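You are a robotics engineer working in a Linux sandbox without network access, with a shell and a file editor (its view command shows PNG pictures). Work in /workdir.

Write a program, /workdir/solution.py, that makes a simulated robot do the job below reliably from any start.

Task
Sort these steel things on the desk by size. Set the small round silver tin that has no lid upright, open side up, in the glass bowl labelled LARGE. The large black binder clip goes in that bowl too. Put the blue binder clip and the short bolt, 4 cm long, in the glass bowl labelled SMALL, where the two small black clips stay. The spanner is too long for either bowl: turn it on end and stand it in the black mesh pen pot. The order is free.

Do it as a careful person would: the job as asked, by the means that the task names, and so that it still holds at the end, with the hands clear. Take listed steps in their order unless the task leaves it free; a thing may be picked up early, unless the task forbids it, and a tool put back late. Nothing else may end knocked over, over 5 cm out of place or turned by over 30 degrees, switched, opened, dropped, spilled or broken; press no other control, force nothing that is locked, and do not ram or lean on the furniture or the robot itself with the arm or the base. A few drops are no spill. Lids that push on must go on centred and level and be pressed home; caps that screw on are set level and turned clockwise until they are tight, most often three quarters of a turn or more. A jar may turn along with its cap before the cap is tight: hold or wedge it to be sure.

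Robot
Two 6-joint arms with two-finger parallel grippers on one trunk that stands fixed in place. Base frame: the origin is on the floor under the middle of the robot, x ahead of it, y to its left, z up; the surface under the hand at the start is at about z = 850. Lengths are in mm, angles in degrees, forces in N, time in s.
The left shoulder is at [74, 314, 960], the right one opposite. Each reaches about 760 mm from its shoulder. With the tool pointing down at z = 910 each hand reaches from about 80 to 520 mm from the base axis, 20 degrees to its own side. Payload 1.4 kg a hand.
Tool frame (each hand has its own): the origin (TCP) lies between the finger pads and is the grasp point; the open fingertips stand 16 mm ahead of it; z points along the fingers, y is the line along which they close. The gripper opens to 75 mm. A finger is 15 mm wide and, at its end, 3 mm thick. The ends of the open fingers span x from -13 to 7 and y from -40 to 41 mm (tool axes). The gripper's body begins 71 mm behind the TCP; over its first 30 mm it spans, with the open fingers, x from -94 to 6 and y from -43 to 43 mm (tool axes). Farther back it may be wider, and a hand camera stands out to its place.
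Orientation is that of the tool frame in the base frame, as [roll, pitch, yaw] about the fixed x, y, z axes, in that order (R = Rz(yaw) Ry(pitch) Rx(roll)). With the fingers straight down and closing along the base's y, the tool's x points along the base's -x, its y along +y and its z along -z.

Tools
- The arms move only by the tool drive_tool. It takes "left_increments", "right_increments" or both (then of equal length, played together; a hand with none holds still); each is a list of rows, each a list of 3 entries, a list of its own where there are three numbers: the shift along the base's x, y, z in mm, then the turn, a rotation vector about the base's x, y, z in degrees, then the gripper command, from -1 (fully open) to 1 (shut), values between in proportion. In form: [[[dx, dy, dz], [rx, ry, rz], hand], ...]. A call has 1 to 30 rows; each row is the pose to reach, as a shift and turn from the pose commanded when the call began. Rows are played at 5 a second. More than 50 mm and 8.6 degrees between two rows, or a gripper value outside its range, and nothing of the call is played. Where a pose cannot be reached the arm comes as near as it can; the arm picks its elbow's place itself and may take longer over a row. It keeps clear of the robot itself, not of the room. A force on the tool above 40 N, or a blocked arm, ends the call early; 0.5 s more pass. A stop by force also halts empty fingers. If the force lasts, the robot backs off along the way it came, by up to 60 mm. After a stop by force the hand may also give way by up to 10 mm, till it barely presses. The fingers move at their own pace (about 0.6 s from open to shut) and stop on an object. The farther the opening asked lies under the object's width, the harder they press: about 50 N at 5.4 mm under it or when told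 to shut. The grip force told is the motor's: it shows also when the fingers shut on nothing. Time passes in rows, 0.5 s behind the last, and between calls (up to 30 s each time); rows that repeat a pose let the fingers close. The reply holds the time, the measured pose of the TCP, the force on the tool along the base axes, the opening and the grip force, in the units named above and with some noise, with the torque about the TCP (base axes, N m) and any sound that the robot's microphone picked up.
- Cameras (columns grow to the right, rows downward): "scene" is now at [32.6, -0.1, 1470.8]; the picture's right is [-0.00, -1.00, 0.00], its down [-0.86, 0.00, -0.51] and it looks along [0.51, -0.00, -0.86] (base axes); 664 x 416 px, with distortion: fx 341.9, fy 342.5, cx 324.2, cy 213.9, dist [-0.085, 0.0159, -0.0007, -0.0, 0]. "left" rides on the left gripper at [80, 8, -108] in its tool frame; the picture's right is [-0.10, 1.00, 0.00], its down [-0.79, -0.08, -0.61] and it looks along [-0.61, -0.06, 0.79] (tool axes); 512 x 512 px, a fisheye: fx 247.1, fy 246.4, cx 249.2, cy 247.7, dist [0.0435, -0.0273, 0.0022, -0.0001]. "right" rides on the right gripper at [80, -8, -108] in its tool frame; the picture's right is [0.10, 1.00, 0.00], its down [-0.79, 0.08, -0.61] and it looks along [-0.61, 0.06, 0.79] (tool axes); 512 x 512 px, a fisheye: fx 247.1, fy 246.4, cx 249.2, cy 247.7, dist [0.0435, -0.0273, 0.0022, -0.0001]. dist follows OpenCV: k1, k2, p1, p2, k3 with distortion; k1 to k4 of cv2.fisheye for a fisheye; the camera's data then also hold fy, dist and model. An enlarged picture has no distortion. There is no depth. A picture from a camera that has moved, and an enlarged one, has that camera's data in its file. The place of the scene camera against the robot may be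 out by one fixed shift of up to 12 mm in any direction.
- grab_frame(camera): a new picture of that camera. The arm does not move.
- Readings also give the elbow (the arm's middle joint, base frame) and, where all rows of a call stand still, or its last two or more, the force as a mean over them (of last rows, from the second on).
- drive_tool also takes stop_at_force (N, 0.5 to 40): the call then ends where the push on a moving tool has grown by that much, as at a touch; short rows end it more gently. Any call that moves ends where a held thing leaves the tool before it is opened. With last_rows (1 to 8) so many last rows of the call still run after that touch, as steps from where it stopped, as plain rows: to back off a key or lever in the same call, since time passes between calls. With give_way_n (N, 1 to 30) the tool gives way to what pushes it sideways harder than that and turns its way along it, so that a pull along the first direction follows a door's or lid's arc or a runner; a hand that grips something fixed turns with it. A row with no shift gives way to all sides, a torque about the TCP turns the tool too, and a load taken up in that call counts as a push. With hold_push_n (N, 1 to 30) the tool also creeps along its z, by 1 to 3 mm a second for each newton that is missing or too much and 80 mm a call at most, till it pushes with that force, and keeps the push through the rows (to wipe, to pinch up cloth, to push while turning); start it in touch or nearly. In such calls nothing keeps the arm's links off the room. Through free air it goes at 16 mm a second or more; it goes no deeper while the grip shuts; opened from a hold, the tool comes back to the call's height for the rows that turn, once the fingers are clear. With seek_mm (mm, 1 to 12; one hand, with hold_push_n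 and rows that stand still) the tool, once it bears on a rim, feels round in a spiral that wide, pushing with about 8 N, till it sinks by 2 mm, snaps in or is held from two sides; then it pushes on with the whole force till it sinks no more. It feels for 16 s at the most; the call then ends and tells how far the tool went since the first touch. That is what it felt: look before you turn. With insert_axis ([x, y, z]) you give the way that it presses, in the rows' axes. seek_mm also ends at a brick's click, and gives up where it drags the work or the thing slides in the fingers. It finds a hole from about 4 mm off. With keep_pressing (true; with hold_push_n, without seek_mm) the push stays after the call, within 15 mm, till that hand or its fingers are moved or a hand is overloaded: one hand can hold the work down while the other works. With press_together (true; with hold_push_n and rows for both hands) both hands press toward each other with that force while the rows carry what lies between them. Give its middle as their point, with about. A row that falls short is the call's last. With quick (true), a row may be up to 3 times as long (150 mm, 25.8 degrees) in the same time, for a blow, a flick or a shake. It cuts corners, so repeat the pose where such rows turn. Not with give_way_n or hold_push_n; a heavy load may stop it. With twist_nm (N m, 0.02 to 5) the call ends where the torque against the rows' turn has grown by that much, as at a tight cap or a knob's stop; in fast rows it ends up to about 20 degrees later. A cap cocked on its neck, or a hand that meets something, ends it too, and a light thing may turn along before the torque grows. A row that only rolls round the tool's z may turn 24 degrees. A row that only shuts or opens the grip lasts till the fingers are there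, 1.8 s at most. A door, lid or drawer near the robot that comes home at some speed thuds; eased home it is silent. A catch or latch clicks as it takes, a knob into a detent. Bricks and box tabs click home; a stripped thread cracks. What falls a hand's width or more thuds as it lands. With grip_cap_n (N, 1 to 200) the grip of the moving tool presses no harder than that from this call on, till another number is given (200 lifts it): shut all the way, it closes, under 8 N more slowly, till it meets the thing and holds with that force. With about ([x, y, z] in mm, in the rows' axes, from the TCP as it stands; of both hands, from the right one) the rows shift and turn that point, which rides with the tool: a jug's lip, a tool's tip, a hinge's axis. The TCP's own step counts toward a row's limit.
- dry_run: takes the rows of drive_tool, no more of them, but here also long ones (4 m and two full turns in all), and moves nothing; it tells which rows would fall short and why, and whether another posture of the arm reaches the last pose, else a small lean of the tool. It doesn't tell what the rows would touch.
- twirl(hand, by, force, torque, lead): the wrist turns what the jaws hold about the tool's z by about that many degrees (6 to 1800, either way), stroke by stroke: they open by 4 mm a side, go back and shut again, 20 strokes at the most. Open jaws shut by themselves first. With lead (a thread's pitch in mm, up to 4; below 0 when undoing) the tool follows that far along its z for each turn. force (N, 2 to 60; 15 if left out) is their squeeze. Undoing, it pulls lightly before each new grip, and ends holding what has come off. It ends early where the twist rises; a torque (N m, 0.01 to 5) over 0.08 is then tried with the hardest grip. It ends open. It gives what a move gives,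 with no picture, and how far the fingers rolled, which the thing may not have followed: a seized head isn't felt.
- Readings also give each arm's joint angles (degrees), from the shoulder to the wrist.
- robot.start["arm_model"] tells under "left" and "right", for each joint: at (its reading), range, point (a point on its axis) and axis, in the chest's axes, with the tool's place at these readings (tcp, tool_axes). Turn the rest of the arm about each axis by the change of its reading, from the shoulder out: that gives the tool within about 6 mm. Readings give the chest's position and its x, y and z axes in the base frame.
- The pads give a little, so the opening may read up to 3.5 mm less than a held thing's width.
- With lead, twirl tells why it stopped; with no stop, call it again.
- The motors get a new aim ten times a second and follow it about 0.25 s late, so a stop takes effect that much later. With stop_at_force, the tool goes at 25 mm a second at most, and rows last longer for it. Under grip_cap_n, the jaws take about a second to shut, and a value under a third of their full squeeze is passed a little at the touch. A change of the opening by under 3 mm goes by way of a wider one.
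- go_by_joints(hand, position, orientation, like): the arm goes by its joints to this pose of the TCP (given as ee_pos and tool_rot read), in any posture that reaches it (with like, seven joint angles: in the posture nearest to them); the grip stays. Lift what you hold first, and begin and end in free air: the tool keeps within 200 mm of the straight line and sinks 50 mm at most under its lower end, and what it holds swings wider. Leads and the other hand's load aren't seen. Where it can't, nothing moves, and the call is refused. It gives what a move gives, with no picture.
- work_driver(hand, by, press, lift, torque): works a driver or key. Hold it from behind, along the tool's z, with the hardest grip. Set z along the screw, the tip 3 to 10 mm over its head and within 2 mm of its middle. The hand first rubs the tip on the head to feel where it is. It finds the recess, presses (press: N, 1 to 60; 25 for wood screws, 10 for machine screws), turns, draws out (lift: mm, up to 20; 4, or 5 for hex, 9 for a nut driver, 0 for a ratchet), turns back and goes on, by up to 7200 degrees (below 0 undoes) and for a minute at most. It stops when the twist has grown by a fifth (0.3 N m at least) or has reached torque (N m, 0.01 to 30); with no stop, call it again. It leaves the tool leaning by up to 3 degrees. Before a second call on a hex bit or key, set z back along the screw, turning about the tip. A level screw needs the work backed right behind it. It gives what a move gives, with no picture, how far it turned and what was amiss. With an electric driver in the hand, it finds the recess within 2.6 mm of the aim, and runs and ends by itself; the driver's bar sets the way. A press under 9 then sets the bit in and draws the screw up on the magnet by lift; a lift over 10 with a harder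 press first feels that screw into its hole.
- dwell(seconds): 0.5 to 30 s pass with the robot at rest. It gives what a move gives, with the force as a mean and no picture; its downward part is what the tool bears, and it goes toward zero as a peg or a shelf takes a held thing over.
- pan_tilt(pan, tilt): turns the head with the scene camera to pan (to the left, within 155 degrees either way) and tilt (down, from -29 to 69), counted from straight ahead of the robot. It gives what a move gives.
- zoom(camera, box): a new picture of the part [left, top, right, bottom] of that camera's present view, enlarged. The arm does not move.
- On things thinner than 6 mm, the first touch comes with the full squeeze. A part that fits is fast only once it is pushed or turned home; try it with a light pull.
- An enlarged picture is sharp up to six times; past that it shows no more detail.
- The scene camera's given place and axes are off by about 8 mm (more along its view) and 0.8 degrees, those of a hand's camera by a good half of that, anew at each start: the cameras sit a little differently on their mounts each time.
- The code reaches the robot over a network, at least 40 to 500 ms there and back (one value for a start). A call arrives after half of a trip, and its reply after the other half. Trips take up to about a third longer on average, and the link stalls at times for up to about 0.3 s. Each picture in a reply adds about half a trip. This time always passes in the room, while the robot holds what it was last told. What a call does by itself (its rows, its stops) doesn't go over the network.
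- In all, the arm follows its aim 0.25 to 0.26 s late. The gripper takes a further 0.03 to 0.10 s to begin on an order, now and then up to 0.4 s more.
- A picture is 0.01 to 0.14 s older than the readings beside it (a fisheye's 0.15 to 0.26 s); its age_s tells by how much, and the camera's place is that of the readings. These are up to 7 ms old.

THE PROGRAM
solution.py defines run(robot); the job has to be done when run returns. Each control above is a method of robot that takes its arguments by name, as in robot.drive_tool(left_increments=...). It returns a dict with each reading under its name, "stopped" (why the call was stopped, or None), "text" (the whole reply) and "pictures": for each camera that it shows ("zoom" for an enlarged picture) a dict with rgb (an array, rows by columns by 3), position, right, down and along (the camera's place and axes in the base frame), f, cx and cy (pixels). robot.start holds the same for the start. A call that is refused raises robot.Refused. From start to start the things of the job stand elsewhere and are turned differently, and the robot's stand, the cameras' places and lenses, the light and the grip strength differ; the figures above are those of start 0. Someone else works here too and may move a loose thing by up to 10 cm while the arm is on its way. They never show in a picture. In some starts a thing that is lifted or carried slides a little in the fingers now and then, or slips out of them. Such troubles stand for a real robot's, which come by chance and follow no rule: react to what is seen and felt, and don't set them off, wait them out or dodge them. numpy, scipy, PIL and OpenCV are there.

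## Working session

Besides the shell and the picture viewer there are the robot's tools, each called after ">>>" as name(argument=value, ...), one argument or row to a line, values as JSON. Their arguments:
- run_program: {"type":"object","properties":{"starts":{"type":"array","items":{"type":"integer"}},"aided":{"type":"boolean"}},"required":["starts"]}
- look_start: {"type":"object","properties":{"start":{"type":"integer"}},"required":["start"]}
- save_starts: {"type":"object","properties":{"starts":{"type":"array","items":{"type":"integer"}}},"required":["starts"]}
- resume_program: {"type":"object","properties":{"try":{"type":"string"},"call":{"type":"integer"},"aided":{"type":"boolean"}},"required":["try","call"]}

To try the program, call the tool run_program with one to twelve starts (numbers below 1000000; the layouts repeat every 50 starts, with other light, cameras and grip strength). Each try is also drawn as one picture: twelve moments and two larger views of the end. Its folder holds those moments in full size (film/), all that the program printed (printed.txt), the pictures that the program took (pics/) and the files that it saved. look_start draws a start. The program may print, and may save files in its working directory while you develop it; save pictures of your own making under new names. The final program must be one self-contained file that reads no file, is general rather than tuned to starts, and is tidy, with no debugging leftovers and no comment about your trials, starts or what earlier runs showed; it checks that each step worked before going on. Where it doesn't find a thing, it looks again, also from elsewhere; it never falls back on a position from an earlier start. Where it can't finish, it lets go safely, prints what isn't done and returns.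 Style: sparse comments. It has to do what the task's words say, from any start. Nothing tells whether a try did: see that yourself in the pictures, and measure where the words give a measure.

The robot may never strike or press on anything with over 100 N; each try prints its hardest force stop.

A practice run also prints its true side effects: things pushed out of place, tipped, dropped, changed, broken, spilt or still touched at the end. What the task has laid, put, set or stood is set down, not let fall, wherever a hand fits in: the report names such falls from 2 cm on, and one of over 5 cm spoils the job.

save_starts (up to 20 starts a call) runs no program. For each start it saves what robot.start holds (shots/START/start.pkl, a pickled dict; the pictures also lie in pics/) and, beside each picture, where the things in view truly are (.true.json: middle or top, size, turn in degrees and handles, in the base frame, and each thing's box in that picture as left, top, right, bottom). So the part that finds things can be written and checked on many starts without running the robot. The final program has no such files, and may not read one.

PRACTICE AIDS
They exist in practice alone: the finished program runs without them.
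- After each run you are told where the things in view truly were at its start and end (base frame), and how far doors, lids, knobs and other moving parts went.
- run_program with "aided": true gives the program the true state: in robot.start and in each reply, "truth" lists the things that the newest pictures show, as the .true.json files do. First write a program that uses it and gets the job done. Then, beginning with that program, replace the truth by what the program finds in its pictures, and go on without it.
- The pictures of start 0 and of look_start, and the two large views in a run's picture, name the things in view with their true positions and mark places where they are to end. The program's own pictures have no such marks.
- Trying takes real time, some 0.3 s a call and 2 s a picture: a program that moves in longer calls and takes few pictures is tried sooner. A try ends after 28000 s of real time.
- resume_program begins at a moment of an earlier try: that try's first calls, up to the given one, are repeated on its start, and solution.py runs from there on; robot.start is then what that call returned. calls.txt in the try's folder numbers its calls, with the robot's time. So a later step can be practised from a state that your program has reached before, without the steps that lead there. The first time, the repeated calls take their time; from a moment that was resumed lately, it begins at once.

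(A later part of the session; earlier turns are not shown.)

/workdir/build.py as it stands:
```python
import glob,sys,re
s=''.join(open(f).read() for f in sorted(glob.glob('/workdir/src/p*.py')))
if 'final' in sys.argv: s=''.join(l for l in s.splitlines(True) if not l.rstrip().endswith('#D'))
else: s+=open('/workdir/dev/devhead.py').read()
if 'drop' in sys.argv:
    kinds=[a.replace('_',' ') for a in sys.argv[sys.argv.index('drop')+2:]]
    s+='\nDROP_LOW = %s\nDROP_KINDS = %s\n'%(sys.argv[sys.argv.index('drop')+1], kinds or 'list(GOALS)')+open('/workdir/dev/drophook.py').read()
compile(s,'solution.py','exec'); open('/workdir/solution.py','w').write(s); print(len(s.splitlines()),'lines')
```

```bash
cd /workdir; cat src/p4_arm.py
```

```text
# ---------------------------------------------------------------- the arms

# joint zeros (6), base shift (3), camera shift (3) and turn (3), give of four joints per N m
SPREAD = np.array([1.2, 1, 1, 4, 2, 4, 15, 12, 8, 5, 5, 5, 0.6, 0.6, 0.6, 0.08, 0.1, 0.3, 0.6])
TYPICAL = np.concatenate([np.zeros(15), [0.1, 0.15, 0.4, 0.8]])
LINK_MASSES = (1.5, 1.0, 0.45, 0.4, 0.75)
HOME = np.array([0.0, 27.0, 93.0, 60.0, 90.0, 0.0])
CRUISE = 112
MARGIN = 1.5
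# the arm does not follow its aim well with the elbow or the wrist nearly in line
SINGULAR = np.array([[0, 0], [0, 0], [29, 0], [0, 0], [10, -10], [0, 0]])


def retreat(R):
    """The shifts by which the hand leaves a standing thing."""
    return np.array([up * UP - back * R[..., 2] for back, up in ((10, 4), (20, 9), (30, 16), (36, 30), (40, 55))])


class Arm:
    """One arm. Poses are true poses on the map; joint angles are as the motors read them."""

    def __init__(self, robot, side, desk):
        self.robot, self.side, self.desk = robot, side, desk
        self.sign = 1 if side == "left" else -1
        self.chain = Chain(robot.start["arm_model"][side], np.array(robot.start["chest position"]))
        tcp, _, pivots, axes = self.chain.forward(HOME)
        self.levers = jacobian(tcp, pivots, axes, 0.0)[0]
        self.read(robot.start)
        self.aim, self.opening, self.load, self.parked = self.q, STROKE, None, False
        camera, (p, R) = View(robot.start["pictures"][side]), self.reported
        self.mount = R.T @ (camera.eye - p), R.T @ camera.axes
        self.fit, self.sightings, self.tips, self.calibrated = TYPICAL.copy(), [], None, False

    def read(self, reply):
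        self.reported = (np.array(reply[f"{self.side}_ee_pos"]),
                         Rotation.from_euler("xyz", reply[f"{self.side}_tool_rot"], degrees=True).as_matrix())
        self.q = self.chain.inverse(*self.reported, np.array(reply[f"{self.side}_joint angles"])[JOINTS])[0][0]
        self.width = reply[f"{self.side}_width"]

    # kinematics

    def offsets(self, q, fit):
        """How far the joints truly stand from their readings.

        Their zeros are off, which turns the hand; the shift that this would give at home is taken out of the readings.
        """
        tcp, tool, pivots, axes = self.chain.forward(q)
        centres = [(pivots[:, 1] + pivots[:, 2]) / 2, (pivots[:, 2] + pivots[:, 3]) / 2, pivots[:, 3], pivots[:, 4],
                   (pivots[:, 5] + tcp) / 2 - 20 * tool[:, :, 0]]
        torque = np.zeros((len(tcp), 6))
        for link, (mass, centre) in enumerate(zip(LINK_MASSES, centres), 2):
            moment = np.cross(centre[:, None] - pivots[:, :link], -UP) * mass * 9.81e-3
            torque[:, :link] += (moment * axes[:, :link]).sum(2)
        return fit[:6] - joint_step(jacobian(tcp, pivots, axes), fit[:6] @ self.levers) + torque * np.pad(fit[15:], 1)

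    def bounds(self, q):
        """The true joint angles, and the readings between which both they and the readings keep off their limits."""
        offsets = self.offsets(q, self.fit)
        read, true = (self.chain.limits + SINGULAR).T, (self.chain.limits + 0.7 * SINGULAR).T
        low, high = np.maximum(read[0], true[0] - offsets), np.minimum(read[1], true[1] - offsets)
        return q + offsets, low + MARGIN, high - MARGIN

    def poses(self, q, fit=None):
        fit = self.fit if fit is None else fit
        p, R = self.chain.forward(q + self.offsets(q, fit))[:2]
        return p + fit[6:9], R

    def pose(self):
        return [part[0] for part in self.poses(self.q)]

    def camera_mount(self, fit):
        return self.mount[0] + fit[9:12], turn(fit[12:15]) @ self.mount[1]

    def solve(self, p, R, seed=None, weight=4.0):
        """Joint angles for true poses, and how many degrees each keeps from the limits (below 0: out of reach)."""
        q, short = self.chain.inverse(p - self.fit[6:9], R, seed, self.bounds, weight)
        _, low, high = self.bounds(q)
        spare = np.minimum(q - low, high - q).min(1) + MARGIN
        return q, np.where(short < 0.5, spare, -short)

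    def holding(self):
        return -5 < self.width - self.load.width < 6

    def body(self):
        points = hand_points(round(self.width))
        return points if self.load is None else np.vstack([points, self.load.points])

    def hulls(self, q):
        """The hand and its load as convex parts on the map."""
        hulls = hand_hulls(self.width) + ([] if self.load is None else self.load.hulls)
        return [carried(hull, *self.poses(q))[0] for hull in hulls]

    def outline(self):
        """The whole arm as convex parts on the map."""
        pivots = self.chain.forward(self.q + self.offsets(self.q, self.fit))[2][0] + self.fit[6:9]
        girth = block(*[(-42, 42)] * 3)
        links = [np.vstack([a + girth, b + girth]) for a, b in zip(pivots[1:-1], pivots[2:])]
        return [*links, carried(CAMERA_HULL, *self.pose()), *self.hulls(self.q)]

    # motion

    def play(self, path, **options):
        """Sends joint aims as rows."""
        self.parked = False
        path = np.clip(np.atleast_2d(path), *(self.chain.limits + 0.9 * SINGULAR + [0.5, -0.5]).T)
        for first in range(0, len(path), 28):
            part = path[first:first + 28]
            p, R = self.chain.forward(np.vstack([self.aim, part]))[:2]
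            rows = [[(p[k] - p[0]).tolist(), turn_between(R[k], R[0]).tolist(), 1 - 2 * self.opening / STROKE]
                    for k in range(1, len(p))]
            reply = self.robot.drive_tool(**{f"{self.side}_increments": rows}, **options)
            self.read(reply)
            self.aim = self.q if reply["stopped"] else part[-1]
            if reply["stopped"]:
                raise Setback(f"the {self.side} arm stopped: {reply['stopped']}")
            if any("out of reach" in key for key in reply) and np.linalg.norm(self.reported[0] - p[-1]) > 25:
                self.follow(self.q, 0.5)
                raise Setback(f"the {self.side} arm fell short of its aim")

    def follow(self, path, pace=1.0):
        """Moves the aim through a joint path at an even speed, easing in and out."""
        path = np.vstack([self.aim, path])
        path = np.vstack([np.linspace(a, b, int(np.abs(b - a).max()) + 2)[1:] for a, b in zip(path[:-1], path[1:])])
        path = np.vstack([self.aim, path])
        p, R = self.chain.forward(path)[:2]
        lengths = np.maximum.reduce([np.linalg.norm(np.diff(p, axis=0), axis=1) / 36,
                                     np.abs(np.diff(path, axis=0)).max(1) / 7,
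                                     np.linalg.norm(turn_between(R[1:], R[:-1]), axis=1) / 7])
        clock = np.append(0, np.cumsum(lengths + 1e-9)) / pace
        count = int(clock[-1] + 0.5) + 1 + 2 * (clock[-1] > 2)
        speed = np.minimum(np.minimum(np.arange(count), np.arange(count)[::-1]) * 0.3 + 0.4, 1)
        moments = np.cumsum(speed) / speed.sum() * clock[-1]
        self.play(np.column_stack([np.interp(moments, clock, joint) for joint in path.T]))

    def column(self, q, top):
        """The joint path straight up from a posture; where a joint runs out, the hand leans."""
        p, R = (part[0] for part in self.poses(q))
        heights = np.arange(top - p[2], 0, -15)[::-1]
        if not len(heights):
            return q[None]
        return np.vstack([q, self.solve(p + heights[:, None] * UP, R, q, 0.3)[0]])

    def rise(self, height, pace=0.5):
        self.follow(self.column(self.q, self.pose()[0][2] + height), pace)

    def climb(self, top):
        """Rises straight up out of a tight place, in steps that are corrected sideways."""
        p, R = self.pose()
        for step in (6, 10, 14):
            self.steer(np.append(p[:2], min(self.pose()[0][2] + step, top)), R)
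        self.rise(max(top - self.pose()[0][2], 0.0))

    def back_off(self):
        """Draws the open fingers back and up from a thing that stands between them."""
        p, R = self.pose()
        self.follow(self.solve(p + retreat(R), R, self.q, 1.0)[0] + self.aim - self.q, 0.3)

    def route(self, goal):
        """Up, across and down, no higher than it takes to stay well clear of everything."""
        ends, body, ways = self.poses(np.array([self.q, goal]))[0][:, 2], self.body(), []
        least = CRUISE if self.load is None and np.abs(goal - self.q).max() > 12 else 30
        for top in (0, *(ends.max() + np.array([0, 20, 40, 65, 90, 120, 160, 200, 250]))):
            up, down = self.column(self.q, top), self.column(goal, top)[::-1]
            across = np.linspace(up[-1], down[0], int(np.abs(down[0] - up[-1]).max() / 1.5) + 2)
            points = carried(body, *self.poses(across))
            gap = min(clearance(points, self.desk.obstacles()).min(), points[..., 2].min() - DESK - least + 22)
            ways.append((gap, (up, across, down)))
            if gap > 22:
                break
        gap, way = max(ways, key=lambda way: way[0])
        if gap < 10:
            raise Setback(f"the {self.side} arm found no free way")
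        return way

    def travel(self, goal):
        up, across, down = self.route(goal)
        pace = 1.0 if self.load is None else 0.7
        if len(up) > 1:
            self.follow(up, 0.7 * pace)
        self.follow(across, pace)
        if len(down) > 1:
            self.follow(down + (self.aim - self.q) / 2, 0.6 * pace)

    def descend(self, goal):
        down = self.column(goal, self.pose()[0][2])[::-1]
        self.follow(down + (self.aim - self.q) / 2, 0.5)

    def steer(self, p, R):
        """Moves the aim by what the hand still lacks of a pose."""
        self.follow(self.aim + self.solve(p, R, self.q, 0.5)[0] - self.q, 0.4)

    def settle(self, p, R):
        """Brings the hand over a point; its height matters little."""
        for _ in range(5):
            at = self.pose()[0]
            if np.linalg.norm((p - at)[:2]) < 1.5:
                break
            self.steer(np.append(p[:2], at[2]), R)
        if np.linalg.norm((p - self.pose()[0])[:2]) > 6:
            raise Setback(f"the {self.side} hand could not be brought over its aim")

    def lower(self, p, R, feel=0.0):
        """Sinks straight down to a pose, and on by feel, unless the hand meets something; tells how far above it stays.

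        Friction lets the aim run ahead of the hand, so a halt well above the pose has to last to count as a touch.
        """
        stalled, slack = 0.0, 14.0
        for _ in range(70):
            height = self.pose()[0][2] - p[2]
            lag = self.pose()[0][2] - self.poses(self.aim)[0][0, 2]
            landed = stalled > 3.5 + 4 * max(height - 1, 0) and lag > feel - 1
            blocked = stalled > 6 and lag > slack + 6
            if landed or blocked or height + feel < 0.8:
                break
            step = min(np.clip(0.6 * (height - 6), 2, 15), max(height + feel, 1.2), 15 if stalled < 1 else 3)
            self.steer(p + (height - step) * UP, R)
            sunk = height - (self.pose()[0][2] - p[2])
            if sunk > 0.4 * step:
                stalled, slack = 0.0, max(slack, lag)
            else:
                stalled += step - sunk
            note("   lower", round(step, 1), round(sunk, 1), round(lag, 1), (self.pose()[0] - p).round(1), turn_between(self.pose()[1], R).round(1), level=2)  #D
        at, axes = self.pose()
        self.follow(self.solve(at - (1.5 + 0.7 * feel) * UP, axes, self.q, 0.5)[0])
        return self.pose()[0][2] - p[2]

    def sweep(self, stroke):
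        """Slides the fingertips just over the desk, and back a little."""
        p, R = self.pose()
        for part in (*np.linspace(0, 1, 9), 0.85):
            self.steer(p + 1.5 * UP + part * stroke, R)

    def open(self, opening):
        if self.opening != opening:
            self.opening = opening
            self.play(self.aim)

    def shut(self, force):
        self.opening = 0.0
        self.play([self.aim] * 4, grip_cap_n=force)

    def park(self):
        if self.parked:
            return
        if not self.desk.vessels:
            self.rise(max(0.0, DESK + 170 - self.pose()[0][2]), 0.8)
        goal = self.solve(np.array([272, 512 * self.sign, DESK + 170]), attitude(45 * self.sign, 15))[0][0]
        self.travel(goal)
        self.parked = True

    # sight

    def place_camera(self, view, q, fit):
        (p,), (R,) = self.poses(q, fit)
        eye, axes = self.camera_mount(fit)
        other = copy.copy(view)
        other.eye, other.axes = p + R @ eye, R @ axes
        return other

    def picture(self):
        """A picture of the hand camera at its best known place, with the hand masked out."""
        self.read(self.robot.dwell(seconds=0.5))
        view = View(self.robot.grab_frame(camera=self.side)["pictures"][self.side])
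        R = view.axes @ self.mount[1].T
        q = self.chain.inverse(view.eye - R @ self.mount[0], R, self.q)[0][0]
        view = self.place_camera(view, q, self.fit)
        view.hide(self.hulls(q), 8 if self.calibrated else 16)
        view.q = q
        return view

    def look(self):
        """A picture registered on the map; each one that fits refines the arm's calibration."""
        view, atlas = self.picture(), self.desk.atlas
        placed, information, quality = atlas.register(view) if len(self.sightings) > 1 else (view, None, 0.0)
        if quality < 0.5 and len(self.sightings) < 4:
            errors = combinations((-4.5, 0, 4.5, 9), (-9, -4.5, 0, 4.5, 9)).T / (1 + len(self.sightings))
            fits = [self.fit + np.pad([bend, 0, twist], (3, 13)) for bend, twist in errors]
            for guess in atlas.locate([self.place_camera(view, view.q, fit) for fit in fits])[:4]:
                result = atlas.register(guess)
                if result[2] > quality:
                    placed, information, quality = result
                if quality > 0.55:
                    break
        note("  look", self.side, round(quality, 2), (placed.eye - view.eye).round(1), turn_between(placed.axes, view.axes).round(1))  #D
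        odd = self.calibrated and np.linalg.norm(turn_between(placed.axes, view.axes)) > 3
        if quality < 0.45 or (odd and quality < 0.7):
            return view
        spread = 4 * np.linalg.inv(information) + np.diag([0.5] * 3 + [0.15] * 3) ** 2
        self.sightings.append((view.q, placed.eye, placed.axes, np.linalg.cholesky(np.linalg.inv(spread)).T))
        self.refit()
        fitted = self.place_camera(view, view.q, self.fit)
        lever = self.poses(view.q)[0][0] - fitted.eye
        rest = placed.eye - fitted.eye + (placed.axes @ fitted.axes.T - np.eye(3)) @ lever
        effect = np.hstack([np.eye(3), np.radians(np.cross(np.eye(3), lever)).T])
        doubt = 4 * effect @ np.linalg.inv(information) @ effect.T
        self.fit[6:9] += np.clip(np.linalg.solve(np.eye(3) + 1.6 * doubt, rest), -4, 4)
        note("  rest", rest.round(1), level=2)  #D
        return placed

    def refit(self):
        q, eyes, axes, weights = (np.array(part) for part in zip(*self.sightings))
        weights[-1] *= 1.5

        def misfit(x):
            fit = TYPICAL + x * SPREAD
            (p, R), (eye, mount) = self.poses(q, fit), self.camera_mount(fit)
            errors = np.hstack([p + R @ eye - eyes, turn_between(R @ mount, axes)])
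            parts = [(weights @ errors[..., None]).ravel(), x]
            if self.tips is not None:
                view, pixels, points = self.tips
                view.eye, view.axes = eye, mount
                parts.append((view.project(points) - pixels).ravel() / 1.5)
            return np.concatenate(parts)

        result = least_squares(misfit, (self.fit - TYPICAL) / SPREAD, loss="soft_l1", f_scale=2.5)
        self.fit = TYPICAL + result.x * SPREAD
        note("  refit", len(q), round(result.cost), self.fit.round(1), level=2)  #D

    def find_tips(self, views):
        """The fingertips are where the part that stays dark in all pictures ends."""
        view = copy.copy(views[0])
        view.eye, view.axes = self.camera_mount(self.fit)
        lightest = np.max([v.bright - np.percentile(v.bright, 80) for v in views], 0)
        points, pixels = FINGERTIP + np.outer([-1, 1], [0, self.width / 2 + 1.5, 0]), []
        for column, row in np.rint(view.project(points)).astype(int):
            window = cv2.resize(lightest[row - 25:row + 35, column - 25:column + 25], None, fx=4, fy=4)
            _, labels = cv2.connectedComponents(np.uint8(window < np.percentile(window, (4, 70)).mean()))
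            cells = np.argwhere(labels == np.bincount(labels[-1], minlength=2)[1:].argmax() + 1)
            if not len(cells) or cells[0, 0] == 0:
                return
            pixels.append((cells[cells[:, 0] < cells[0, 0] + 6].mean(0)[::-1] - 1.5) / 4 + [column - 25, row - 25])
        note("  tips", (np.array(pixels) - view.project(points)).round(1).tolist())  #D
        self.tips = view, np.array(pixels), points
        self.refit()

    def viewpoint(self, target, height, yaws=range(-140, 141, 20), margin=0.0):
        """A posture, higher than the vessels, from which the camera sees a place from as straight above as can be."""
        yaw, pitch, roll, dx, dy = combinations(yaws, (0, 12, 24, 36), (-25, 0, 25), (-180, -130, -90, -55, -25, 0),
                                                (-100, -50, 0, 50, 100))
        R, (eye, axes) = attitude(yaw, pitch, roll), self.camera_mount(self.fit)
        offset = np.column_stack([dx, dy, np.full_like(dx, height)])
        p = target + offset - R @ eye
        sight = np.einsum("nij,ni->nj", R @ axes, -unit(offset))
        cost = np.hypot(dx, dy) + 0.4 * np.abs(roll) + 300 * np.maximum(np.abs(sight[:, 0]) - 0.4, 0)
        cost += 400 * np.maximum(np.abs(sight[:, 1] + 0.42) - 0.12, 0)
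        for batch in np.array_split(np.argsort(cost), len(cost) // 150):
            q, spare = self.solve(p[batch], R[batch])
            points = carried(self.body(), p[batch] - margin * UP, R[batch])
            high = points[..., 2].min(1) > DESK + CRUISE
            good = high & (spare > 4) & (clearance(points, self.desk.obstacles()) > 12)
            if good.any():
                return q[good.argmax()]
        return None

    def calibrate(self):
        """Looks at the desk from several postures until the arm's errors are known."""
        vessels = sorted((vessel.at for vessel in self.desk.vessels.values()), key=lambda at: -self.sign * at[1])
        near, middle, views = vessels[0], vessels[1], []
        stations = [((near + middle) / 2, 70, 260, 0), (near, 70, 250, -80), (middle, 60, 240, 70), (near, 20, 205, 0),
                    (near, 130, 205, 75), (middle, 130, 205, -40), (near, 100, 260, 30), (middle, 100, 270, 0)]
        for place, before, height, twist in stations:
            target = place - [before, 0, 0]
            ahead = target - self.chain.pivots[0]
            yaw = np.degrees(np.arctan2(ahead[1], ahead[0])) + self.sign * twist
            q = self.viewpoint(target, height, yaw + np.array([-12, 0, 12]), 0 if self.sightings else 28)
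            if q is not None:
                self.travel(q)
                views.append(self.look())
            if len(self.sightings) >= 5:
                break
        if len(self.sightings) < 3:
            raise Setback(f"the {self.side} arm could not be calibrated")
        self.find_tips(views)
        self.calibrated = True
```

```bash
cd /workdir; cat src/p3_desk.py
```

```text
# ---------------------------------------------------------------- the desk

LEAST_FIT = {"tin": 0.42, "large clip": 0.42, "blue clip": 0.35, "spanner": 0.3, "bolt": 0.22}
# what shows that a thing is in its vessel: the fit of the tin, and the area that each other thing changes
SIGNS = {"tin": 0.38, "large clip": 400, "blue clip": 180, "bolt": 140, "spanner": 400}


class Contents:
    """What a picture from above shows in a bowl."""

    def __init__(self, view, bowl):
        grid, height = Grid.around(bowl.at, 80, 0.5), DESK + 11
        plan = Plan(grid, *view.flatten(grid, height), view.eye)
        rim = np.zeros(grid.shape, np.uint8)
        line = cast(circle(bowl.at + RIMS["bowl"][1] * UP, RIMS["bowl"][0], 90), view.eye, height)
        width = 6 * (view.eye[2] - height) / (view.eye[2] - DESK - RIMS["bowl"][1])
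        cv2.polylines(rim, [np.rint(grid.cells(line)).astype(np.int32)], True, 1, int(width / grid.step))
        label = cv2.morphologyEx(np.uint8(plan.layers["pink"] > 0.5), cv2.MORPH_CLOSE, np.ones((13, 13)))
        self.inside = plan.valid & (rim == 0) & ~grow(label, 4) & grid.cover([circle(bowl.at, 42)])
        self.colours, self.cell = blur(np.log(plan.rgb + 20), 1.2), grid.step ** 2
        black = opened((plan.layers["dark"] > 0.5) & self.inside, 7)
        blue = opened((plan.layers["blue"] > 0.5) & self.inside, 4)
        contrast = cv2.morphologyEx(plan.bright, cv2.MORPH_GRADIENT, np.ones((5, 5)))
        covered = black | blue | opened((contrast > 0.45) & self.inside, 4)
        _, parts, stats, _ = cv2.connectedComponentsWithStats(np.uint8(grow(covered, 2)))
        covered &= stats[parts, cv2.CC_STAT_AREA] * self.cell > 150
        raised = view.moved(np.pad(-6.5 * UP, (0, 3)))
        self.tin = match(Plan(grid, *raised.flatten(grid), raised.eye), "tin", bowl.at, 28, [0.0])
        self.tin.at = self.tin.at + 6.5 * UP
        mouth = Grid.around(self.tin.at, 16, 0.5)
        shades = blur(np.log(view.flatten(mouth, self.tin.at[2] + self.tin.height)[0].mean(2) + 8), 1.2)
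        self.hollow = np.ptp(np.percentile(shades[mouth.cover([circle(self.tin.at, 16)])], (4, 96))) > 0.28
        self.black, self.at, self.obstacles = black.sum() * self.cell, bowl.at, []
        if self.tin.score > SIGNS["tin"]:
            self.obstacles.append(self.tin)
            covered &= ~grow(grid.cover(cast(hull, view.eye, height) for hull in self.tin.hulls()), 6)
        self.obstacles.append(Heap(grid, covered, 18))
        keep("inspect", view, bowl, self.tin)  #D

    def placed(self, at):
        """The things as obstacles, with the bowl at a new place."""
        obstacles = copy.deepcopy(self.obstacles)
        for obstacle in obstacles:
            obstacle.at = obstacle.at + at - self.at
        return obstacles

    def change(self, before):
        """The area that looks different from an earlier picture."""
        both, slack = self.inside & before.inside, np.ones((5, 5))
        now = self.colours - np.median((self.colours - before.colours)[both], 0)
        change = np.maximum(now - cv2.dilate(before.colours, slack), cv2.erode(before.colours, slack) - now).max(2)
        return opened((change > 0.17) & both, 4).sum() * self.cell


class Desk:
    """What is known of the desk: its map, the vessels, the loose things and the clutter."""

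    def __init__(self, robot):
        self.robot, self.error = robot, None
        self.grid = Grid((260, -620), (820, 620), 1.0)
        self.vessels, self.things, self.clutter, self.foreign = {}, {}, [], {}
        self.edge = self.whole = self.atlas = self.empty_pot = None
        self.filled = False

    def standing(self):
        """The vessels, and the room that the spanner takes once it is in the pot."""
        return [*self.vessels.values(), *([Thing("filled pot", self.vessels["pot"].at)] if self.filled else [])]

    def obstacles(self):
        return [*self.standing(), *self.things.values(), *self.clutter]

    def depth(self, points):
        return points[..., 0] - self.edge[0] - self.edge[1] * points[..., 1]

    def enlarge(self, point, half_angle):
        """An enlarged picture of the scene camera around a point."""
        half, size = half_angle * self.whole.focal[0] * np.array([1, 0.625]), self.whole.blind.shape[::-1]
        middle = np.clip(self.whole.project(np.array(point, float)), half, size - half)
        box = [int(value) for value in (*(middle - half), *(middle + half))]
        return View(self.robot.zoom(camera="scene", box=box)["pictures"]["zoom"])

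    def plan(self, view, grid, hidden=()):
        """A top view of the desk alone, without what the given things cover."""
        rgb, valid = view.flatten(grid)
        covered = grid.cover(cast(hull, view.eye) for thing in hidden for hull in thing.hulls())
        return Plan(grid, rgb, valid & (self.depth(grid.points()) > 1.5) & ~grow(covered, 1.5 / grid.step), view.eye)

    def measure(self, view, guess, shift, span):
        """A thing's place and heading, within shift and span of a guess."""
        hidden = [thing for thing in (*self.standing(), *self.things.values()) if thing.kind != guess.kind]
        reach = guess.reach + shift + 2 * guess.height + 25
        for step, fineness in ((1.0, 1.0), (0.5, 0.25)):
            plan = self.plan(view, Grid.around(guess.at, reach, step), hidden)
            guess = match(plan, guess.kind, guess.at, shift, headings(guess.kind, guess.yaw, span, fineness))
            shift, span = 2.5, 200 / guess.reach
        return guess

    def find_vessels(self, view, reaches):
        """The two bowls and the pot, or None."""
        plan, found = Plan(self.grid, *view.flatten(self.grid), view.eye), []
        for kind, count, least in (("bowl", 2, 0.55), ("pot", 3, 0.42)):
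            fits = [fit_rim(view, rim, reaches) for rim in find_rims(plan, kind, 4)]
            for fit in sorted(fits, key=lambda fit: -fit.score):
                apart = all(np.linalg.norm(fit.at - other.at) > 75 for other in found)
                if fit.score > least and fit.seen > 0.5 and apart and len(found) < count:
                    found.append(fit)
            if len(found) < count:
                return None
        return found

    def view_pot(self):
        return self.enlarge(self.vessels["pot"].at + 110 * UP, 0.2).moved(self.error)

    def pot_change(self):
        """The area in and over the pot that looks different from when it was empty."""
        room, view = Thing("filled pot", self.vessels["pot"].at), self.view_pot()
        grid = Grid.around(cast(room.at + 110 * UP, view.eye), 170, 1.0)
        (now, seen), (before, known) = view.flatten(grid), self.empty_pot.flatten(grid)
        change = np.log((now + 20) / (before + 20))
        change = blur(np.abs(change - np.median(change[seen & known], 0)).mean(2), 1.5)
        keep("pot", view, room); keep("emptypot", self.empty_pot)  #D
        within = grid.cover(cast(hull, view.eye) for hull in room.hulls())
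        return opened((change > 0.2) & seen & known & within, 4).sum()

    def find_things(self, view, kinds):
        """Searches a view for the given kinds; what else lay about when a thing was first found is not that thing."""
        plan = self.plan(view, self.grid, [*self.standing(), *self.things.values()])
        back, pot = max(vessel.at[0] for vessel in self.vessels.values()) + 90, self.vessels["pot"]
        for kind in sorted(kinds, key=list(LEAST_FIT).index):
            fits = sorted(search(plan, kind, back), key=lambda fit: np.linalg.norm(fit.at - pot.at) / 3000 - fit.score)
            note("search", kind, [(f.at[:2].round().tolist(), round(f.score, 2), round(f.stray, 2)) for f in fits if f.score > 0.7 * LEAST_FIT[kind]], level=2)  #D
            for fit in fits:
                if fit.score > LEAST_FIT[kind] and clearance(fit.at[None], self.foreign.get(kind, [])) > 3:
                    self.things[kind] = self.measure(view, fit, 4, 10)
                    plan.exclude(self.things[kind].hulls(), 3)
                    break
        return plan

    def scan(self):
        return stitch([self.enlarge((x, y, DESK), 0.27) for x in (400, 600) for y in (-330, 0, 330)])

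    def aim_camera(self):
        """Finds a place for the head from which it sees the three vessels, and levels its camera on them."""
        for pan, tilt in ((0, 53), (0, 46), (12, 57), (-12, 57)):
            self.robot.pan_tilt(pan=pan, tilt=tilt)
            self.robot.dwell(seconds=0.5)
            self.whole = View(self.robot.grab_frame(camera="scene")["pictures"]["scene"])
            view = self.scan()
            vessels = self.find_vessels(view, (8, 5, 5))
            if vessels:
                self.error = level(view, vessels)
                return view
        raise Setback("the bowls and the pot were not found")

    def survey(self, kinds):
        """Maps the desk anew; the arms have to be out of the way."""
        view = (self.aim_camera() if self.error is None else self.scan()).moved(self.error)
        vessels = self.find_vessels(view, (8, 4, 2, 2)) or self.find_vessels(view, (8, 5, 5))
        if not vessels:
            raise Setback("a bowl or the pot was not found")
        right, left = sorted(vessels[:2], key=lambda bowl: bowl.at[1])
        self.vessels, self.things = {"left": left, "right": right, "pot": vessels[2]}, {}
        plan = Plan(self.grid, *view.flatten(self.grid), view.eye)
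        self.edge = self.edge or front_edge(plan, vessels)
        self.atlas = Atlas(plan, self.depth(self.grid.points()), vessels)
        plan = self.find_things(view, kinds)
        plan.exclude([hull for thing in (*vessels, *self.things.values()) for hull in thing.hulls()], 8)
        odd = (plan.layers["any"] > 0.5) & plan.valid & (self.depth(self.grid.points()) > 6)
        self.clutter = [Heap(self.grid, opened(odd, 4), 45)]
        self.foreign = dict.fromkeys(self.things, self.clutter) | self.foreign
        self.filled &= "spanner" not in self.things
        if self.empty_pot is not None and not self.filled:  #D
            note("  empty", self.pot_change())  #D
        if not self.filled:
            self.empty_pot = self.view_pot()
        keep("survey", view, *vessels, *self.things.values())  #D
```

```bash
cd /workdir; python3 build.py; ls runs/027_start47/pics | grep -v json | tr '\n' ' '; ls dev; cat dev/lg.sh
```

```text
1924 lines
000_left.png 000_right.png 000_scene.png 008_scene.png 009_zoom.png 010_zoom.png 011_zoom.png 012_zoom.png 013_zoom.png 014_zoom.png 015_zoom.png 020_left.png 024_left.png 030_left.png 034_left.png 038_left.png 041_left.png 047_right.png 051_right.png 057_right.png 062_right.png 066_right.png 069_right.png 072_zoom.png 073_zoom.png 074_zoom.png 075_zoom.png 076_zoom.png 077_zoom.png 078_zoom.png 085_left.png 086_zoom.png 089_left.png 096_left.png 097_zoom.png 101_left.png 108_left.png 109_zoom.png 113_left.png 139_zoom.png 140_zoom.png 141_zoom.png 142_zoom.png 143_zoom.png 144_zoom.png 145_zoom.png 147_zoom.png 148_zoom.png 149_zoom.png 150_zoom.png 151_zoom.png 152_zoom.png 153_zoom.png 155_zoom.png 156_zoom.png 157_zoom.png 158_zoom.png 159_zoom.png 160_zoom.png 161_zoom.png 163_zoom.png 164_zoom.png 165_zoom.png 166_zoom.png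 167_zoom.png 168_zoom.png 169_zoom.png 171_zoom.png 172_zoom.png 173_zoom.png 174_zoom.png 175_zoom.png 176_zoom.png 177_zoom.png 179_zoom.png 180_zoom.png 181_zoom.png 182_zoom.png 183_zoom.png 184_zoom.png 185_zoom.png 187_zoom.png 188_zoom.png 189_zoom.png 190_zoom.png 191_zoom.png 192_zoom.png 193_zoom.png 195_zoom.png 196_zoom.png 197_zoom.png 198_zoom.png 199_zoom.png 200_zoom.png 201_zoom.png 207_left.png 208_zoom.png 211_left.png 231_left.png 232_zoom.png 235_left.png 252_left.png 256_zoom.png 257_zoom.png 258_zoom.png 259_zoom.png 260_zoom.png 261_zoom.png 262_zoom.png 267_right.png 268_zoom.png 272_right.png 288_right.png 289_zoom.png 292_right.png 320_right.png 324_zoom.png 325_zoom.png 326_zoom.png 327_zoom.png 328_zoom.png 329_zoom.png 330_zoom.png 335_right.png 336_zoom.png 339_right.png 358_right.png 359_zoom.png 363_right.png 389_right.png 392_zoom.png 393_zoom.png 394_zoom.png 395_zoom.png 396_zoom.png 397_zoom.png 398_zoom.png 403_left.png 404_zoom.png 408_left.png 424_left.png 425_zoom.png 428_left.png 455_zoom.png a1.py
a10.py
a2.py
a3.py
a4.py
a5.py
a6.py
a7.py
a8.py
a9.py
aims
aims.py
base0.py
bumps.py
devhead.py
drophook.py
drophook0.py
e24.py
e27.py
ed.py
ends.py
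endsf.py
exp1.py
exp2.py
grips.py
hook_sight.py
kv.py
lg.sh
lib.py
models.py
models2.py
models3.py
models4.py
models5.py
moves.py
poses.pkl
poses2.pkl
rec.py
replay.py
runs
s1.py
s2.py
s3.py
s4.py
s5.py
s6.py
same.py
same2.py
sg.py
sight
sight.py
stall.py
stall2.py
states
stress.py
t1.py
t10.py
t11.py
t12.py
t13.py
t2.py
t20.py
t21.py
t22.py
t23.py
t3.py
t5.py
t6.py
t7.py
t8.py
t9.py
#!/bin/bash
grep -v -e refit -e '   lower' -e 'search' -e ' rest' -e ' near ' -e ' look ' -e ' vessel ' -e ' tips' runs/$1/dev.txt | sed "s/np.float64//g; s/'//g"
```

>>> run_program(
  starts=[47,44],
)

```text
start 47: the program ran to its end; ended at 509 s after 374 calls; force stops 0; side effects: none; picture: runs/028_start47/film.png
truly, at the start (base frame, mm): silver disc tin middle [627.0, 274.0, 859.0], turned -63.0 degrees; LARGE bowl top [629.0, 122.0, 856.0], turned -152.0 degrees; large binder clip middle [495.0, 279.0, 857.0], turned 71.0 degrees; glass bowl middle [629.0, 122.0, 878.0], turned -152.0 degrees; blue binder clip middle [613.0, -321.0, 854.0], turned 136.0 degrees; glass bowl middle [615.0, -211.0, 878.0], turned -179.0 degrees; small bolt middle [486.0, -234.0, 856.0], turned 9.0 degrees; spanner middle [497.0, 37.0, 854.0], turned -92.0 degrees; pen pot middle [609.0, -23.0, 899.0], turned 20.0 degrees; large binder clip lever middle [468.0, 289.0, 857.0], turned to -0.0 degrees (shut 0.0, open 160.0); large binder clip lever middle [468.0, 289.0, 852.0], turned to -0.0 degrees (shut 0.0, open 160.0); large binder clip jaw middle [494.0, 280.0, 860.0], turned to -0.0 degrees (shut 0.0, open 38.0); blue binder clip jaw middle [613.0, -321.0, 856.0], turned to -0.0 degrees (shut 0.0, open 38.0); pick-up magnet middle [740.0, 420.0, 872.0], turned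 -90.0 degrees; foam screen wiper middle [780.0, -470.0, 865.0]; kitchen scale tare button middle [764.0, 495.0, 869.0], slid to -0.0 (shut 0.0, open 2.0)
truly, at the end (base frame, mm): silver disc tin middle [639.0, 116.0, 865.0], turned -131.0 degrees; LARGE bowl top [630.0, 121.0, 856.0], turned -152.0 degrees; large binder clip middle [654.0, 110.0, 880.0], turned 69.0 degrees; glass bowl middle [630.0, 121.0, 878.0], turned -152.0 degrees; blue binder clip middle [641.0, -204.0, 861.0], turned 100.0 degrees; glass bowl middle [616.0, -209.0, 878.0], turned -179.0 degrees; spanner middle [660.0, -80.0, 939.0], turned 29.0 degrees; pen pot middle [679.0, -58.0, 899.0], turned 19.0 degrees
truly, parts that move: large binder clip lever turns from 0 (shut) to 160 (open) degrees: -0 at the start, -0 to -0 on the way, -0 at the end; large binder clip lever turns from 0 (shut) to 160 (open) degrees: -0 at the start, -0 to -0 on the way, -0 at the end; large binder clip jaw turns from 0 (shut) to 38 (open) degrees: -0 at the start, -0 to -0 on the way, -0 at the end; blue binder clip jaw turns from 0 (shut) to 38 (open) degrees: -0 at the start, -0 to -0 on the way, -0 at the end; kitchen scale tare button slides from 0 (shut) to 2 (open) mm: -0 at the start, -0 to -0 on the way, -0 at the end; blue binder clip lever turns from 0 (shut) to 160 (open) degrees: -0 at the start, -0 to -0 on the way, -0 at the end; blue binder clip lever turns from 0 (shut) to 160 (open) degrees: -0 at the start, -0 to -0 on the way, -0 at the end; large binder clip lever turns from 0 (shut) to 160 (open) degrees: -0 at the start, -0 to -0 on the way, -0 at the end

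start 44: the program ran to its end; ended at 686 s after 374 calls; force stops 0; side effects: large binder clip was let fall 3 cm into its place; picture: runs/028_start44/film.png
truly, at the start (base frame, mm): silver disc tin middle [527.0, 230.0, 859.0], turned 153.0 degrees; LARGE bowl top [595.0, -1.0, 856.0], turned 42.0 degrees; large binder clip middle [431.0, 109.0, 857.0], turned 158.0 degrees; glass bowl middle [595.0, -1.0, 878.0], turned 42.0 degrees; blue binder clip middle [482.0, -319.0, 854.0], turned -143.0 degrees; glass bowl middle [573.0, -265.0, 878.0], turned 165.0 degrees; small bolt middle [415.0, -226.0, 856.0], turned 88.0 degrees; spanner middle [467.0, -60.0, 854.0], turned 108.0 degrees; pen pot middle [610.0, -130.0, 899.0], turned -90.0 degrees; blue binder clip jaw middle [482.0, -319.0, 856.0], turned to -0.0 degrees (shut 0.0, open 38.0); blue binder clip lever middle [492.0, -332.0, 855.0], turned to -0.0 degrees (shut 0.0, open 160.0); blue binder clip lever middle [492.0, -332.0, 852.0], turned to -0.0 degrees (shut 0.0, open 160.0); large binder clip jaw middle [431.0, 108.0, 860.0], turned to -0.0 degrees (shut 0.0, open 38.0); large binder clip lever middle [421.0, 82.0, 857.0], turned to -0.0 degrees (shut 0.0, open 160.0); large binder clip lever middle [421.0, 83.0, 852.0], turned to -0.0 degrees (shut 0.0, open 160.0); pick-up magnet middle [690.0, 270.0, 872.0], turned -90.0 degrees
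truly, at the end (base frame, mm): silver disc tin middle [605.0, -7.0, 865.0], turned -176.0 degrees; LARGE bowl top [595.0, -1.0, 856.0], turned 43.0 degrees; large binder clip middle [583.0, 13.0, 867.0], turned -125.0 degrees; glass bowl middle [595.0, -1.0, 878.0], turned 43.0 degrees; blue binder clip middle [592.0, -260.0, 860.0], turned 173.0 degrees; glass bowl middle [576.0, -262.0, 878.0], turned 169.0 degrees; small bolt middle [576.0, -242.0, 861.0], turned -179.0 degrees; spanner middle [637.0, -113.0, 940.0], turned -143.0 degrees; pen pot middle [610.0, -130.0, 899.0], turned -90.0 degrees; small binder clip jaw middle [559.0, -279.0, 867.0], turned to -0.0 degrees (shut 0.0, open 38.0); small binder clip middle [559.0, -279.0, 865.0], turned -25.0 degrees; small binder clip lever middle [563.0, -274.0, 860.0], turned to -0.0 degrees (shut 0.0, open 160.0); small binder clip lever middle [566.0, -264.0, 867.0], turned to -0.0 degrees (shut 0.0, open 160.0); small binder clip lever middle [566.0, -264.0, 864.0], turned to -0.0 degrees (shut 0.0, open 160.0); small binder clip jaw middle [572.0, -260.0, 862.0], turned to -0.0 degrees (shut 0.0, open 38.0); small binder clip middle [572.0, -259.0, 860.0], turned 150.0 degrees
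truly, parts that move: blue binder clip jaw turns from 0 (shut) to 38 (open) degrees: -0 at the start, -0 to -0 on the way, -0 at the end; blue binder clip lever turns from 0 (shut) to 160 (open) degrees: -0 at the start, -0 to -0 on the way, -0 at the end; blue binder clip lever turns from 0 (shut) to 160 (open) degrees: -0 at the start, -0 to -0 on the way, -0 at the end; large binder clip jaw turns from 0 (shut) to 38 (open) degrees: -0 at the start, -0 to -0 on the way, -0 at the end; large binder clip lever turns from 0 (shut) to 160 (open) degrees: -0 at the start, -0 to -0 on the way, -0 at the end; large binder clip lever turns from 0 (shut) to 160 (open) degrees: -0 at the start, -0 to -0 on the way, -0 at the end; cell tester spring contact slides from 0 (shut) to 1 (open) mm: -0 at the start, -0 to -0 on the way, -0 at the end; small binder clip jaw turns from 0 (shut) to 38 (open) degrees: -0 at the start, -0 to -0 on the way, -0 at the end
```

```bash
cd /workdir; bash dev/lg.sh 028_start47; echo ------; bash dev/lg.sh 028_start44
```

```text
#14  survey {left: [623.0, 119.0], right: [611.0, -213.0], pot: [601.0, -26.0]} {tin: ([616.0, 270.0], 0, 0.63), large clip: ([486.0, 275.0], 161, 0.81), blue clip: ([606.0, -322.0], -132, 0.64), spanner: ([489.0, 32.0], -91, 0.62), bolt: ([482.0, -237.0], 5, 0.48)}
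#35    rim left [-0.1  0. ] 0.84 1.0
#35    inspect left 0.07 0.0
#56    rim right [-0.1  0.1] 0.92 1.0
#56    inspect right 0.16 408.5
#64    empty 16001
#65  survey {left: [623.0, 119.0], right: [611.0, -213.0], pot: [670.0, -59.0]} {tin: ([616.0, 270.0], 0, 0.63), large clip: ([486.0, 275.0], 161, 0.81), blue clip: ([606.0, -322.0], -132, 0.64), spanner: ([489.0, 32.0], -91, 0.61), bolt: ([482.0, -237.0], 5, 0.47)}
#65  pick tin left c12 ypr(30 40 0) o60 -> c52 ypr(-30 40 0) o46 gap5 [ 8.1 12.  12.   9.1 -5.2]
#74    seen [-0.5  0. ] 0.0 0.57 1.0
#84    down 0.5 [ 0.1 -0.6  0.5] [-0.2 -0.1 -0. ]
#85    width 39.1
#94    rim left [ 0.4 -0.5] 0.72 0.96
#104    set c52 ypr(-30 40 0) o46 gap5 [ 8.1 12.  12.   9.1 -5.2] -7.0 [-3.   1.3 -7. ] [ 0.3  1.1 -0.1] 39.1
#115    rim left [-0.1  0.1] 0.81 1.0
#115    inspect left 0.51 225.25
#115    sign tin 0.5139324486588366
#124    empty 0
#125  survey {left: [623.0, 119.0], right: [611.0, -213.0], pot: [670.0, -59.0]} {large clip: ([486.0, 275.0], 161, 0.81), blue clip: ([606.0, -322.0], -132, 0.64), spanner: ([490.0, 32.0], -92, 0.61), bolt: ([482.0, -237.0], 5, 0.47)}
#125  pick large clip left c14 ypr(-19 40 0) o60 -> c91 ypr(-20 42 0) o38 gap11 [ 16.2 -14.    1.5  24.   -9.9]
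#134    seen [0.5 3. ] 0.7 0.81 1.0
#150    down -0.8 [-0.3  0.2 -0.8] [ 0.1 -0.1  0. ]
#151    width 31.3
#160    rim left [ 0.9 -0.8] 0.73 0.9
#169    set c91 ypr(-20 42 0) o38 gap11 [ 16.2 -14.    1.5  24.   -9.9] -2.9 [-1.1  1.5 -2.9] [ 0.2  0.3 -0.1] 31.3
#180    rim left [-0.2  0.1] 0.83 1.0
#180    inspect left 0.23 867.75
#180    sign large clip 4190.25
#188    empty 0
#189  survey {left: [624.0, 118.0], right: [611.0, -213.0], pot: [670.0, -59.0]} {blue clip: ([606.0, -322.0], -132, 0.64), spanner: ([490.0, 32.0], -92, 0.61), bolt: ([482.0, -237.0], 5, 0.47)}
#189  pick blue clip right c4 ypr(48 24 0) o47 -> c19 ypr(-0 32 0) o25 gap8 [ 5.5 13.7  0.5 26.   0. ]
#198    seen [ 0.5 -2.5] -1.2 0.73 1.0
#208    down -0.6 [-0.6 -0.4 -0.6] [-0.   0.1  0. ]
#209    width 18.6
#218    rim right [0.3 0.2] 0.85 0.9
#229    set c19 ypr(-0 32 0) o25 gap8 [ 5.5 13.7  0.5 26.   0. ] -0.0 [ 1.4 -1.3 -0. ] [ 0.1  0.  -0.2] 18.6
#239    rim right [-0.2 -0.1] 0.96 1.0
#239    inspect right 0.09 368.75
#239    sign blue clip 1436.25
#248    empty 0
#249  survey {left: [624.0, 118.0], right: [611.0, -213.0], pot: [670.0, -59.0]} {spanner: ([490.0, 32.0], -92, 0.61), bolt: ([482.0, -237.0], 5, 0.47)}
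#249  pick bolt right c1 ypr(5 24 0) o35 -> c43 ypr(-0 22 20) o13 gap9 [ 1.9  2.1  2.1  0.  22. ]
#258    seen [-2.5  1. ] 6.2 0.5 1.0
#270    down 0.5 [-0.1  0.3  0.5] [0.1 0.1 0.1]
#271    width 5.5
#280    rim right [-0.1  0.2] 0.81 0.87
#295    set c43 ypr(-0 22 20) o13 gap9 [ 1.9  2.1  2.1  0.  22. ] -3.0 [-0.3 -0.6 -3. ] [ 0.2  0.4 -0.1] 5.5
#306    rim right [0.2 0.1] 0.97 1.0
#306    inspect right 0.11 371.5
#306    sign bolt 1453.5
#315    empty 0
#316  survey {left: [624.0, 118.0], right: [611.0, -211.0], pot: [670.0, -59.0]} {spanner: ([490.0, 32.0], -92, 0.61)}
#316  pick spanner left c2 ypr(88 -10 0) o41 -> c7 ypr(-50 78 5) o45 gap25
#325    seen [0.  0.5] 0.4 0.71 1.0
#335    down 0.2 [1.2 0.9 0.2] [-0.2 -0.2  0. ]
#336    width 12.2
#348    rim pot [0. 0.] 0.0 0.0
#367    set c7 ypr(-50 78 5) o45 gap25 -2.8 [ 1.3  0.1 -2.8] [-0.6 -0.9  0.1] 12.2
#374    sign spanner 9675
#374  cpu 71 clock 508.8
------
#14  survey {left: [587.0, -1.0], right: [566.0, -264.0], pot: [599.0, -129.0]} {tin: ([517.0, 230.0], 0, 0.66), large clip: ([422.0, 108.0], -111, 0.82), blue clip: ([472.0, -318.0], -50, 0.72), spanner: ([460.0, -58.0], 109, 0.63), bolt: ([405.0, -224.0], 92, 0.56)}
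#33    rim left [-0.1 -0.3] 0.74 1.0
#33    inspect left 0.08 0.0
#55    rim right [-0.1  0.3] 1.0 1.0
#55    inspect right 0.16 356.0
#63    empty 0
#64  survey {left: [587.0, -1.0], right: [566.0, -264.0], pot: [599.0, -129.0]} {tin: ([517.0, 230.0], 0, 0.65), large clip: ([422.0, 108.0], -111, 0.82), blue clip: ([472.0, -318.0], -50, 0.71), spanner: ([460.0, -58.0], 109, 0.62), bolt: ([405.0, -224.0], 92, 0.55)}
#64  pick tin left c12 ypr(-60 40 0) o60 -> c52 ypr(-30 40 0) o46 gap5 [ 8.1 25.  25.   9.1 -5.3]
#73    seen [0. 1.] 0.0 0.57 1.0
#85    down -0.3 [ 0.3  0.  -0.3] [-0.1 -0.  -0. ]
#86    width 39.0
#95    rim left [ 0.9 -1.1] 0.7 0.84
#101    set c52 ypr(-30 40 0) o46 gap5 [ 8.1 25.  25.   9.1 -5.3] -3.3 [-3.   0.4 -3.3] [ 0.7  1.6 -0. ] 39.0
#112    rim left [-0.6  0.2] 0.84 1.0
#112    inspect left 0.49 229.75
#112    sign tin 0.49469405778507675
#121    empty 0
#122  survey {left: [587.0, -0.0], right: [566.0, -264.0], pot: [599.0, -129.0]} {large clip: ([422.0, 108.0], -111, 0.82), blue clip: ([472.0, -318.0], -50, 0.72), spanner: ([460.0, -58.0], 109, 0.62), bolt: ([406.0, -224.0], 92, 0.55)}
#122  pick large clip left c5 ypr(-111 -10 0) o52 -> c94 ypr(-40 42 0) o38 gap5 [ 31.6   2.5   4.7 -15.6  15.6]
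#131    seen [0. 1.] -0.7 0.76 1.0
#143    down 3.0 [0.  0.3 3. ] [ 0.1 -0.3 -0. ]
#144    width 31.5
#153    rim left [ 0.9 -1.3] 0.46 0.76
#166    set c94 ypr(-40 42 0) o38 gap5 [ 31.6   2.5   4.7 -15.6  15.6] 1.9 [-0.  -0.2  1.9] [-0.1 -0.1 -0. ] 31.5
#177    rim left [ 0.1 -0.1] 0.86 1.0
#177    inspect left 0.27 972.75
#177    sign large clip 3057.75
#186    empty 0
#187  survey {left: [587.0, -0.0], right: [566.0, -264.0], pot: [599.0, -129.0]} {blue clip: ([472.0, -318.0], -50, 0.72), spanner: ([460.0, -58.0], 109, 0.62), bolt: ([406.0, -224.0], 92, 0.54)}
#187  pick blue clip right c2 ypr(-50 -0 0) o39 -> c18 ypr(-0 42 0) o25 gap8 [ 9.4 10.   9.5 22.   0. ]
#196    seen [ 0.5 -0.5] -2.5 0.71 1.0
#207    down 1.8 [ 0.6 -0.6  1.8] [-0.1 -0.2 -0.2]
#208    width 18.6
#217    rim right [ 1.1 -0.2] 0.69 1.0
#230    set c18 ypr(-0 42 0) o25 gap8 [ 9.4 10.   9.5 22.   0. ] 1.1 [ 0.4 -0.8  1.1] [ 0.  -0.1 -0.1] 18.6
#240    rim right [-0.2  0.4] 1.0 1.0
#240    inspect right 0.13 335.25
#240    sign blue clip 1053.0
#248    empty 0
#249  survey {left: [587.0, -0.0], right: [566.0, -264.0], pot: [599.0, -129.0]} {spanner: ([460.0, -58.0], 109, 0.62), bolt: ([406.0, -224.0], 92, 0.55)}
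#249  pick bolt right c5 ypr(-88 8 -5) o35 -> c27 ypr(20 32 20) o13 gap6 [ 2.5  6.6  6.6  0.  26. ]
#257    seen [ 1.5 -0.5] -1.5 0.52 1.0
#267    down 1.4 [0.4 0.  1.4] [ 0.  -0.4  0.1]
#268    width 5.5
#277    rim right [1.1 1.2] 0.59 0.89
#292    set c27 ypr(20 32 20) o13 gap6 [ 2.5  6.6  6.6  0.  26. ] 0.7 [-0.2 -0.5  0.7] [-0.2 -0.1 -0. ] 5.5
#303    rim right [-0.1  0.3] 1.0 1.0
#303    inspect right 0.17 310.0
#303    sign bolt 2149.5
#312    empty 0
#313  survey {left: [587.0, -0.0], right: [569.0, -261.0], pot: [599.0, -129.0]} {spanner: ([460.0, -58.0], 109, 0.62)}
#313  pick spanner right c0 ypr(-71 8 0) o41 -> c3 ypr(30 87 0) o45 gap24
#322    seen [-1.5 -1. ] -0.4 0.68 0.99
#338    down 2.3 [0.7 0.5 2.3] [ 0.2 -0.4 -0. ]
#339    width 12.0
#350    rim pot [0. 0.] 0.0 0.0
#367    set c3 ypr(30 87 0) o45 gap24 1.4 [0.1 1.4 1.4] [ 0.1 -0.6  0.3] 12.0
#374    sign spanner 3425
#374  cpu 77 clock 684.6
```

```bash
cd /workdir; cat runs/027_start47/calls.txt | sed -n 1,20p; cat runs/027_start47/calls.txt | sed -n 60,116p | tr '\n' ';'; cat mont.py; ls runs/027_start47/film
```

```text
1 2.3 s drive_tool
2 4.9 s drive_tool
3 7.3 s drive_tool
4 9.9 s drive_tool
5 11.0 s pan_tilt
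6 12.1 s dwell
7 12.2 s grab_frame
8 12.3 s zoom
9 12.4 s zoom
10 12.6 s zoom
11 12.7 s zoom
12 12.9 s zoom
13 13.0 s zoom
14 19.1 s zoom
15 23.5 s drive_tool
16 24.6 s dwell
17 24.7 s grab_frame
18 28.6 s drive_tool
19 29.7 s dwell
20 29.8 s grab_frame
60 100.1 s zoom;61 100.3 s zoom;62 100.4 s zoom;63 100.5 s zoom;64 106.2 s zoom;65 108.2 s drive_tool;66 112.2 s drive_tool;67 113.4 s drive_tool;68 114.5 s dwell;69 114.6 s grab_frame;70 115.1 s zoom;71 116.8 s drive_tool;72 117.8 s dwell;73 117.9 s grab_frame;74 120.5 s drive_tool;75 122.4 s drive_tool;76 123.6 s drive_tool;77 125.2 s drive_tool;78 126.3 s dwell;79 126.4 s grab_frame;80 126.9 s zoom;81 129.0 s drive_tool;82 130.1 s dwell;83 130.2 s grab_frame;84 132.9 s drive_tool;85 135.0 s drive_tool;86 136.6 s drive_tool;87 138.2 s drive_tool;88 139.3 s dwell;89 139.4 s grab_frame;90 139.8 s zoom;91 141.7 s drive_tool;92 142.8 s dwell;93 142.9 s grab_frame;94 144.6 s drive_tool;95 145.7 s drive_tool;96 146.7 s drive_tool;97 147.7 s drive_tool;98 148.7 s drive_tool;99 149.6 s drive_tool;100 150.4 s drive_tool;101 151.2 s drive_tool;102 152.0 s drive_tool;103 152.8 s drive_tool;104 153.6 s drive_tool;105 154.4 s drive_tool;106 158.8 s drive_tool;107 160.0 s drive_tool;108 161.1 s dwell;109 161.9 s drive_tool;110 162.9 s drive_tool;111 163.9 s drive_tool;112 165.8 s drive_tool;113 166.7 s drive_tool;114 169.3 s drive_tool;115 172.9 s drive_tool;116 173.0 s zoom;import cv2, numpy as np, sys
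def montage(ims, cols, out, w=None, labels=None):
    ims=[cv2.imread(i) if isinstance(i,str) else i for i in ims]
    if w: ims=[cv2.resize(i,(w,int(i.shape[0]*w/i.shape[1])),interpolation=cv2.INTER_AREA if w<i.shape[1] else cv2.INTER_CUBIC) for i in ims]
    H=max(i.shape[0] for i in ims); W=max(i.shape[1] for i in ims)
    rows=(len(ims)+cols-1)//cols
    M=np.zeros((rows*H,cols*W,3),np.uint8)
    for k,i in enumerate(ims):
        if i.ndim==2: i=cv2.cvtColor(i,cv2.COLOR_GRAY2BGR)
        y,x=(k//cols)*H,(k%cols)*W
        M[y:y+i.shape[0],x:x+i.shape[1]]=i
        if labels: cv2.putText(M,str(labels[k]),(x+3,y+14),0,0.45,(0,255,255),1)
    cv2.imwrite(out,M)
if __name__=='__main__':
    out,cols,w=sys.argv[1],int(sys.argv[2]),int(sys.argv[3])
    fs=sys.argv[4:]
    montage(fs,cols,out,w or None,[f.split('/')[-1][:-4] for f in fs])
00_0s.png
01_25s.png
02_60s.png
03_85s.png
04_112s.png
05_143s.png
06_194s.png
07_250s.png
08_308s.png
09_380s.png
10_496s.png
11_587s.png
```

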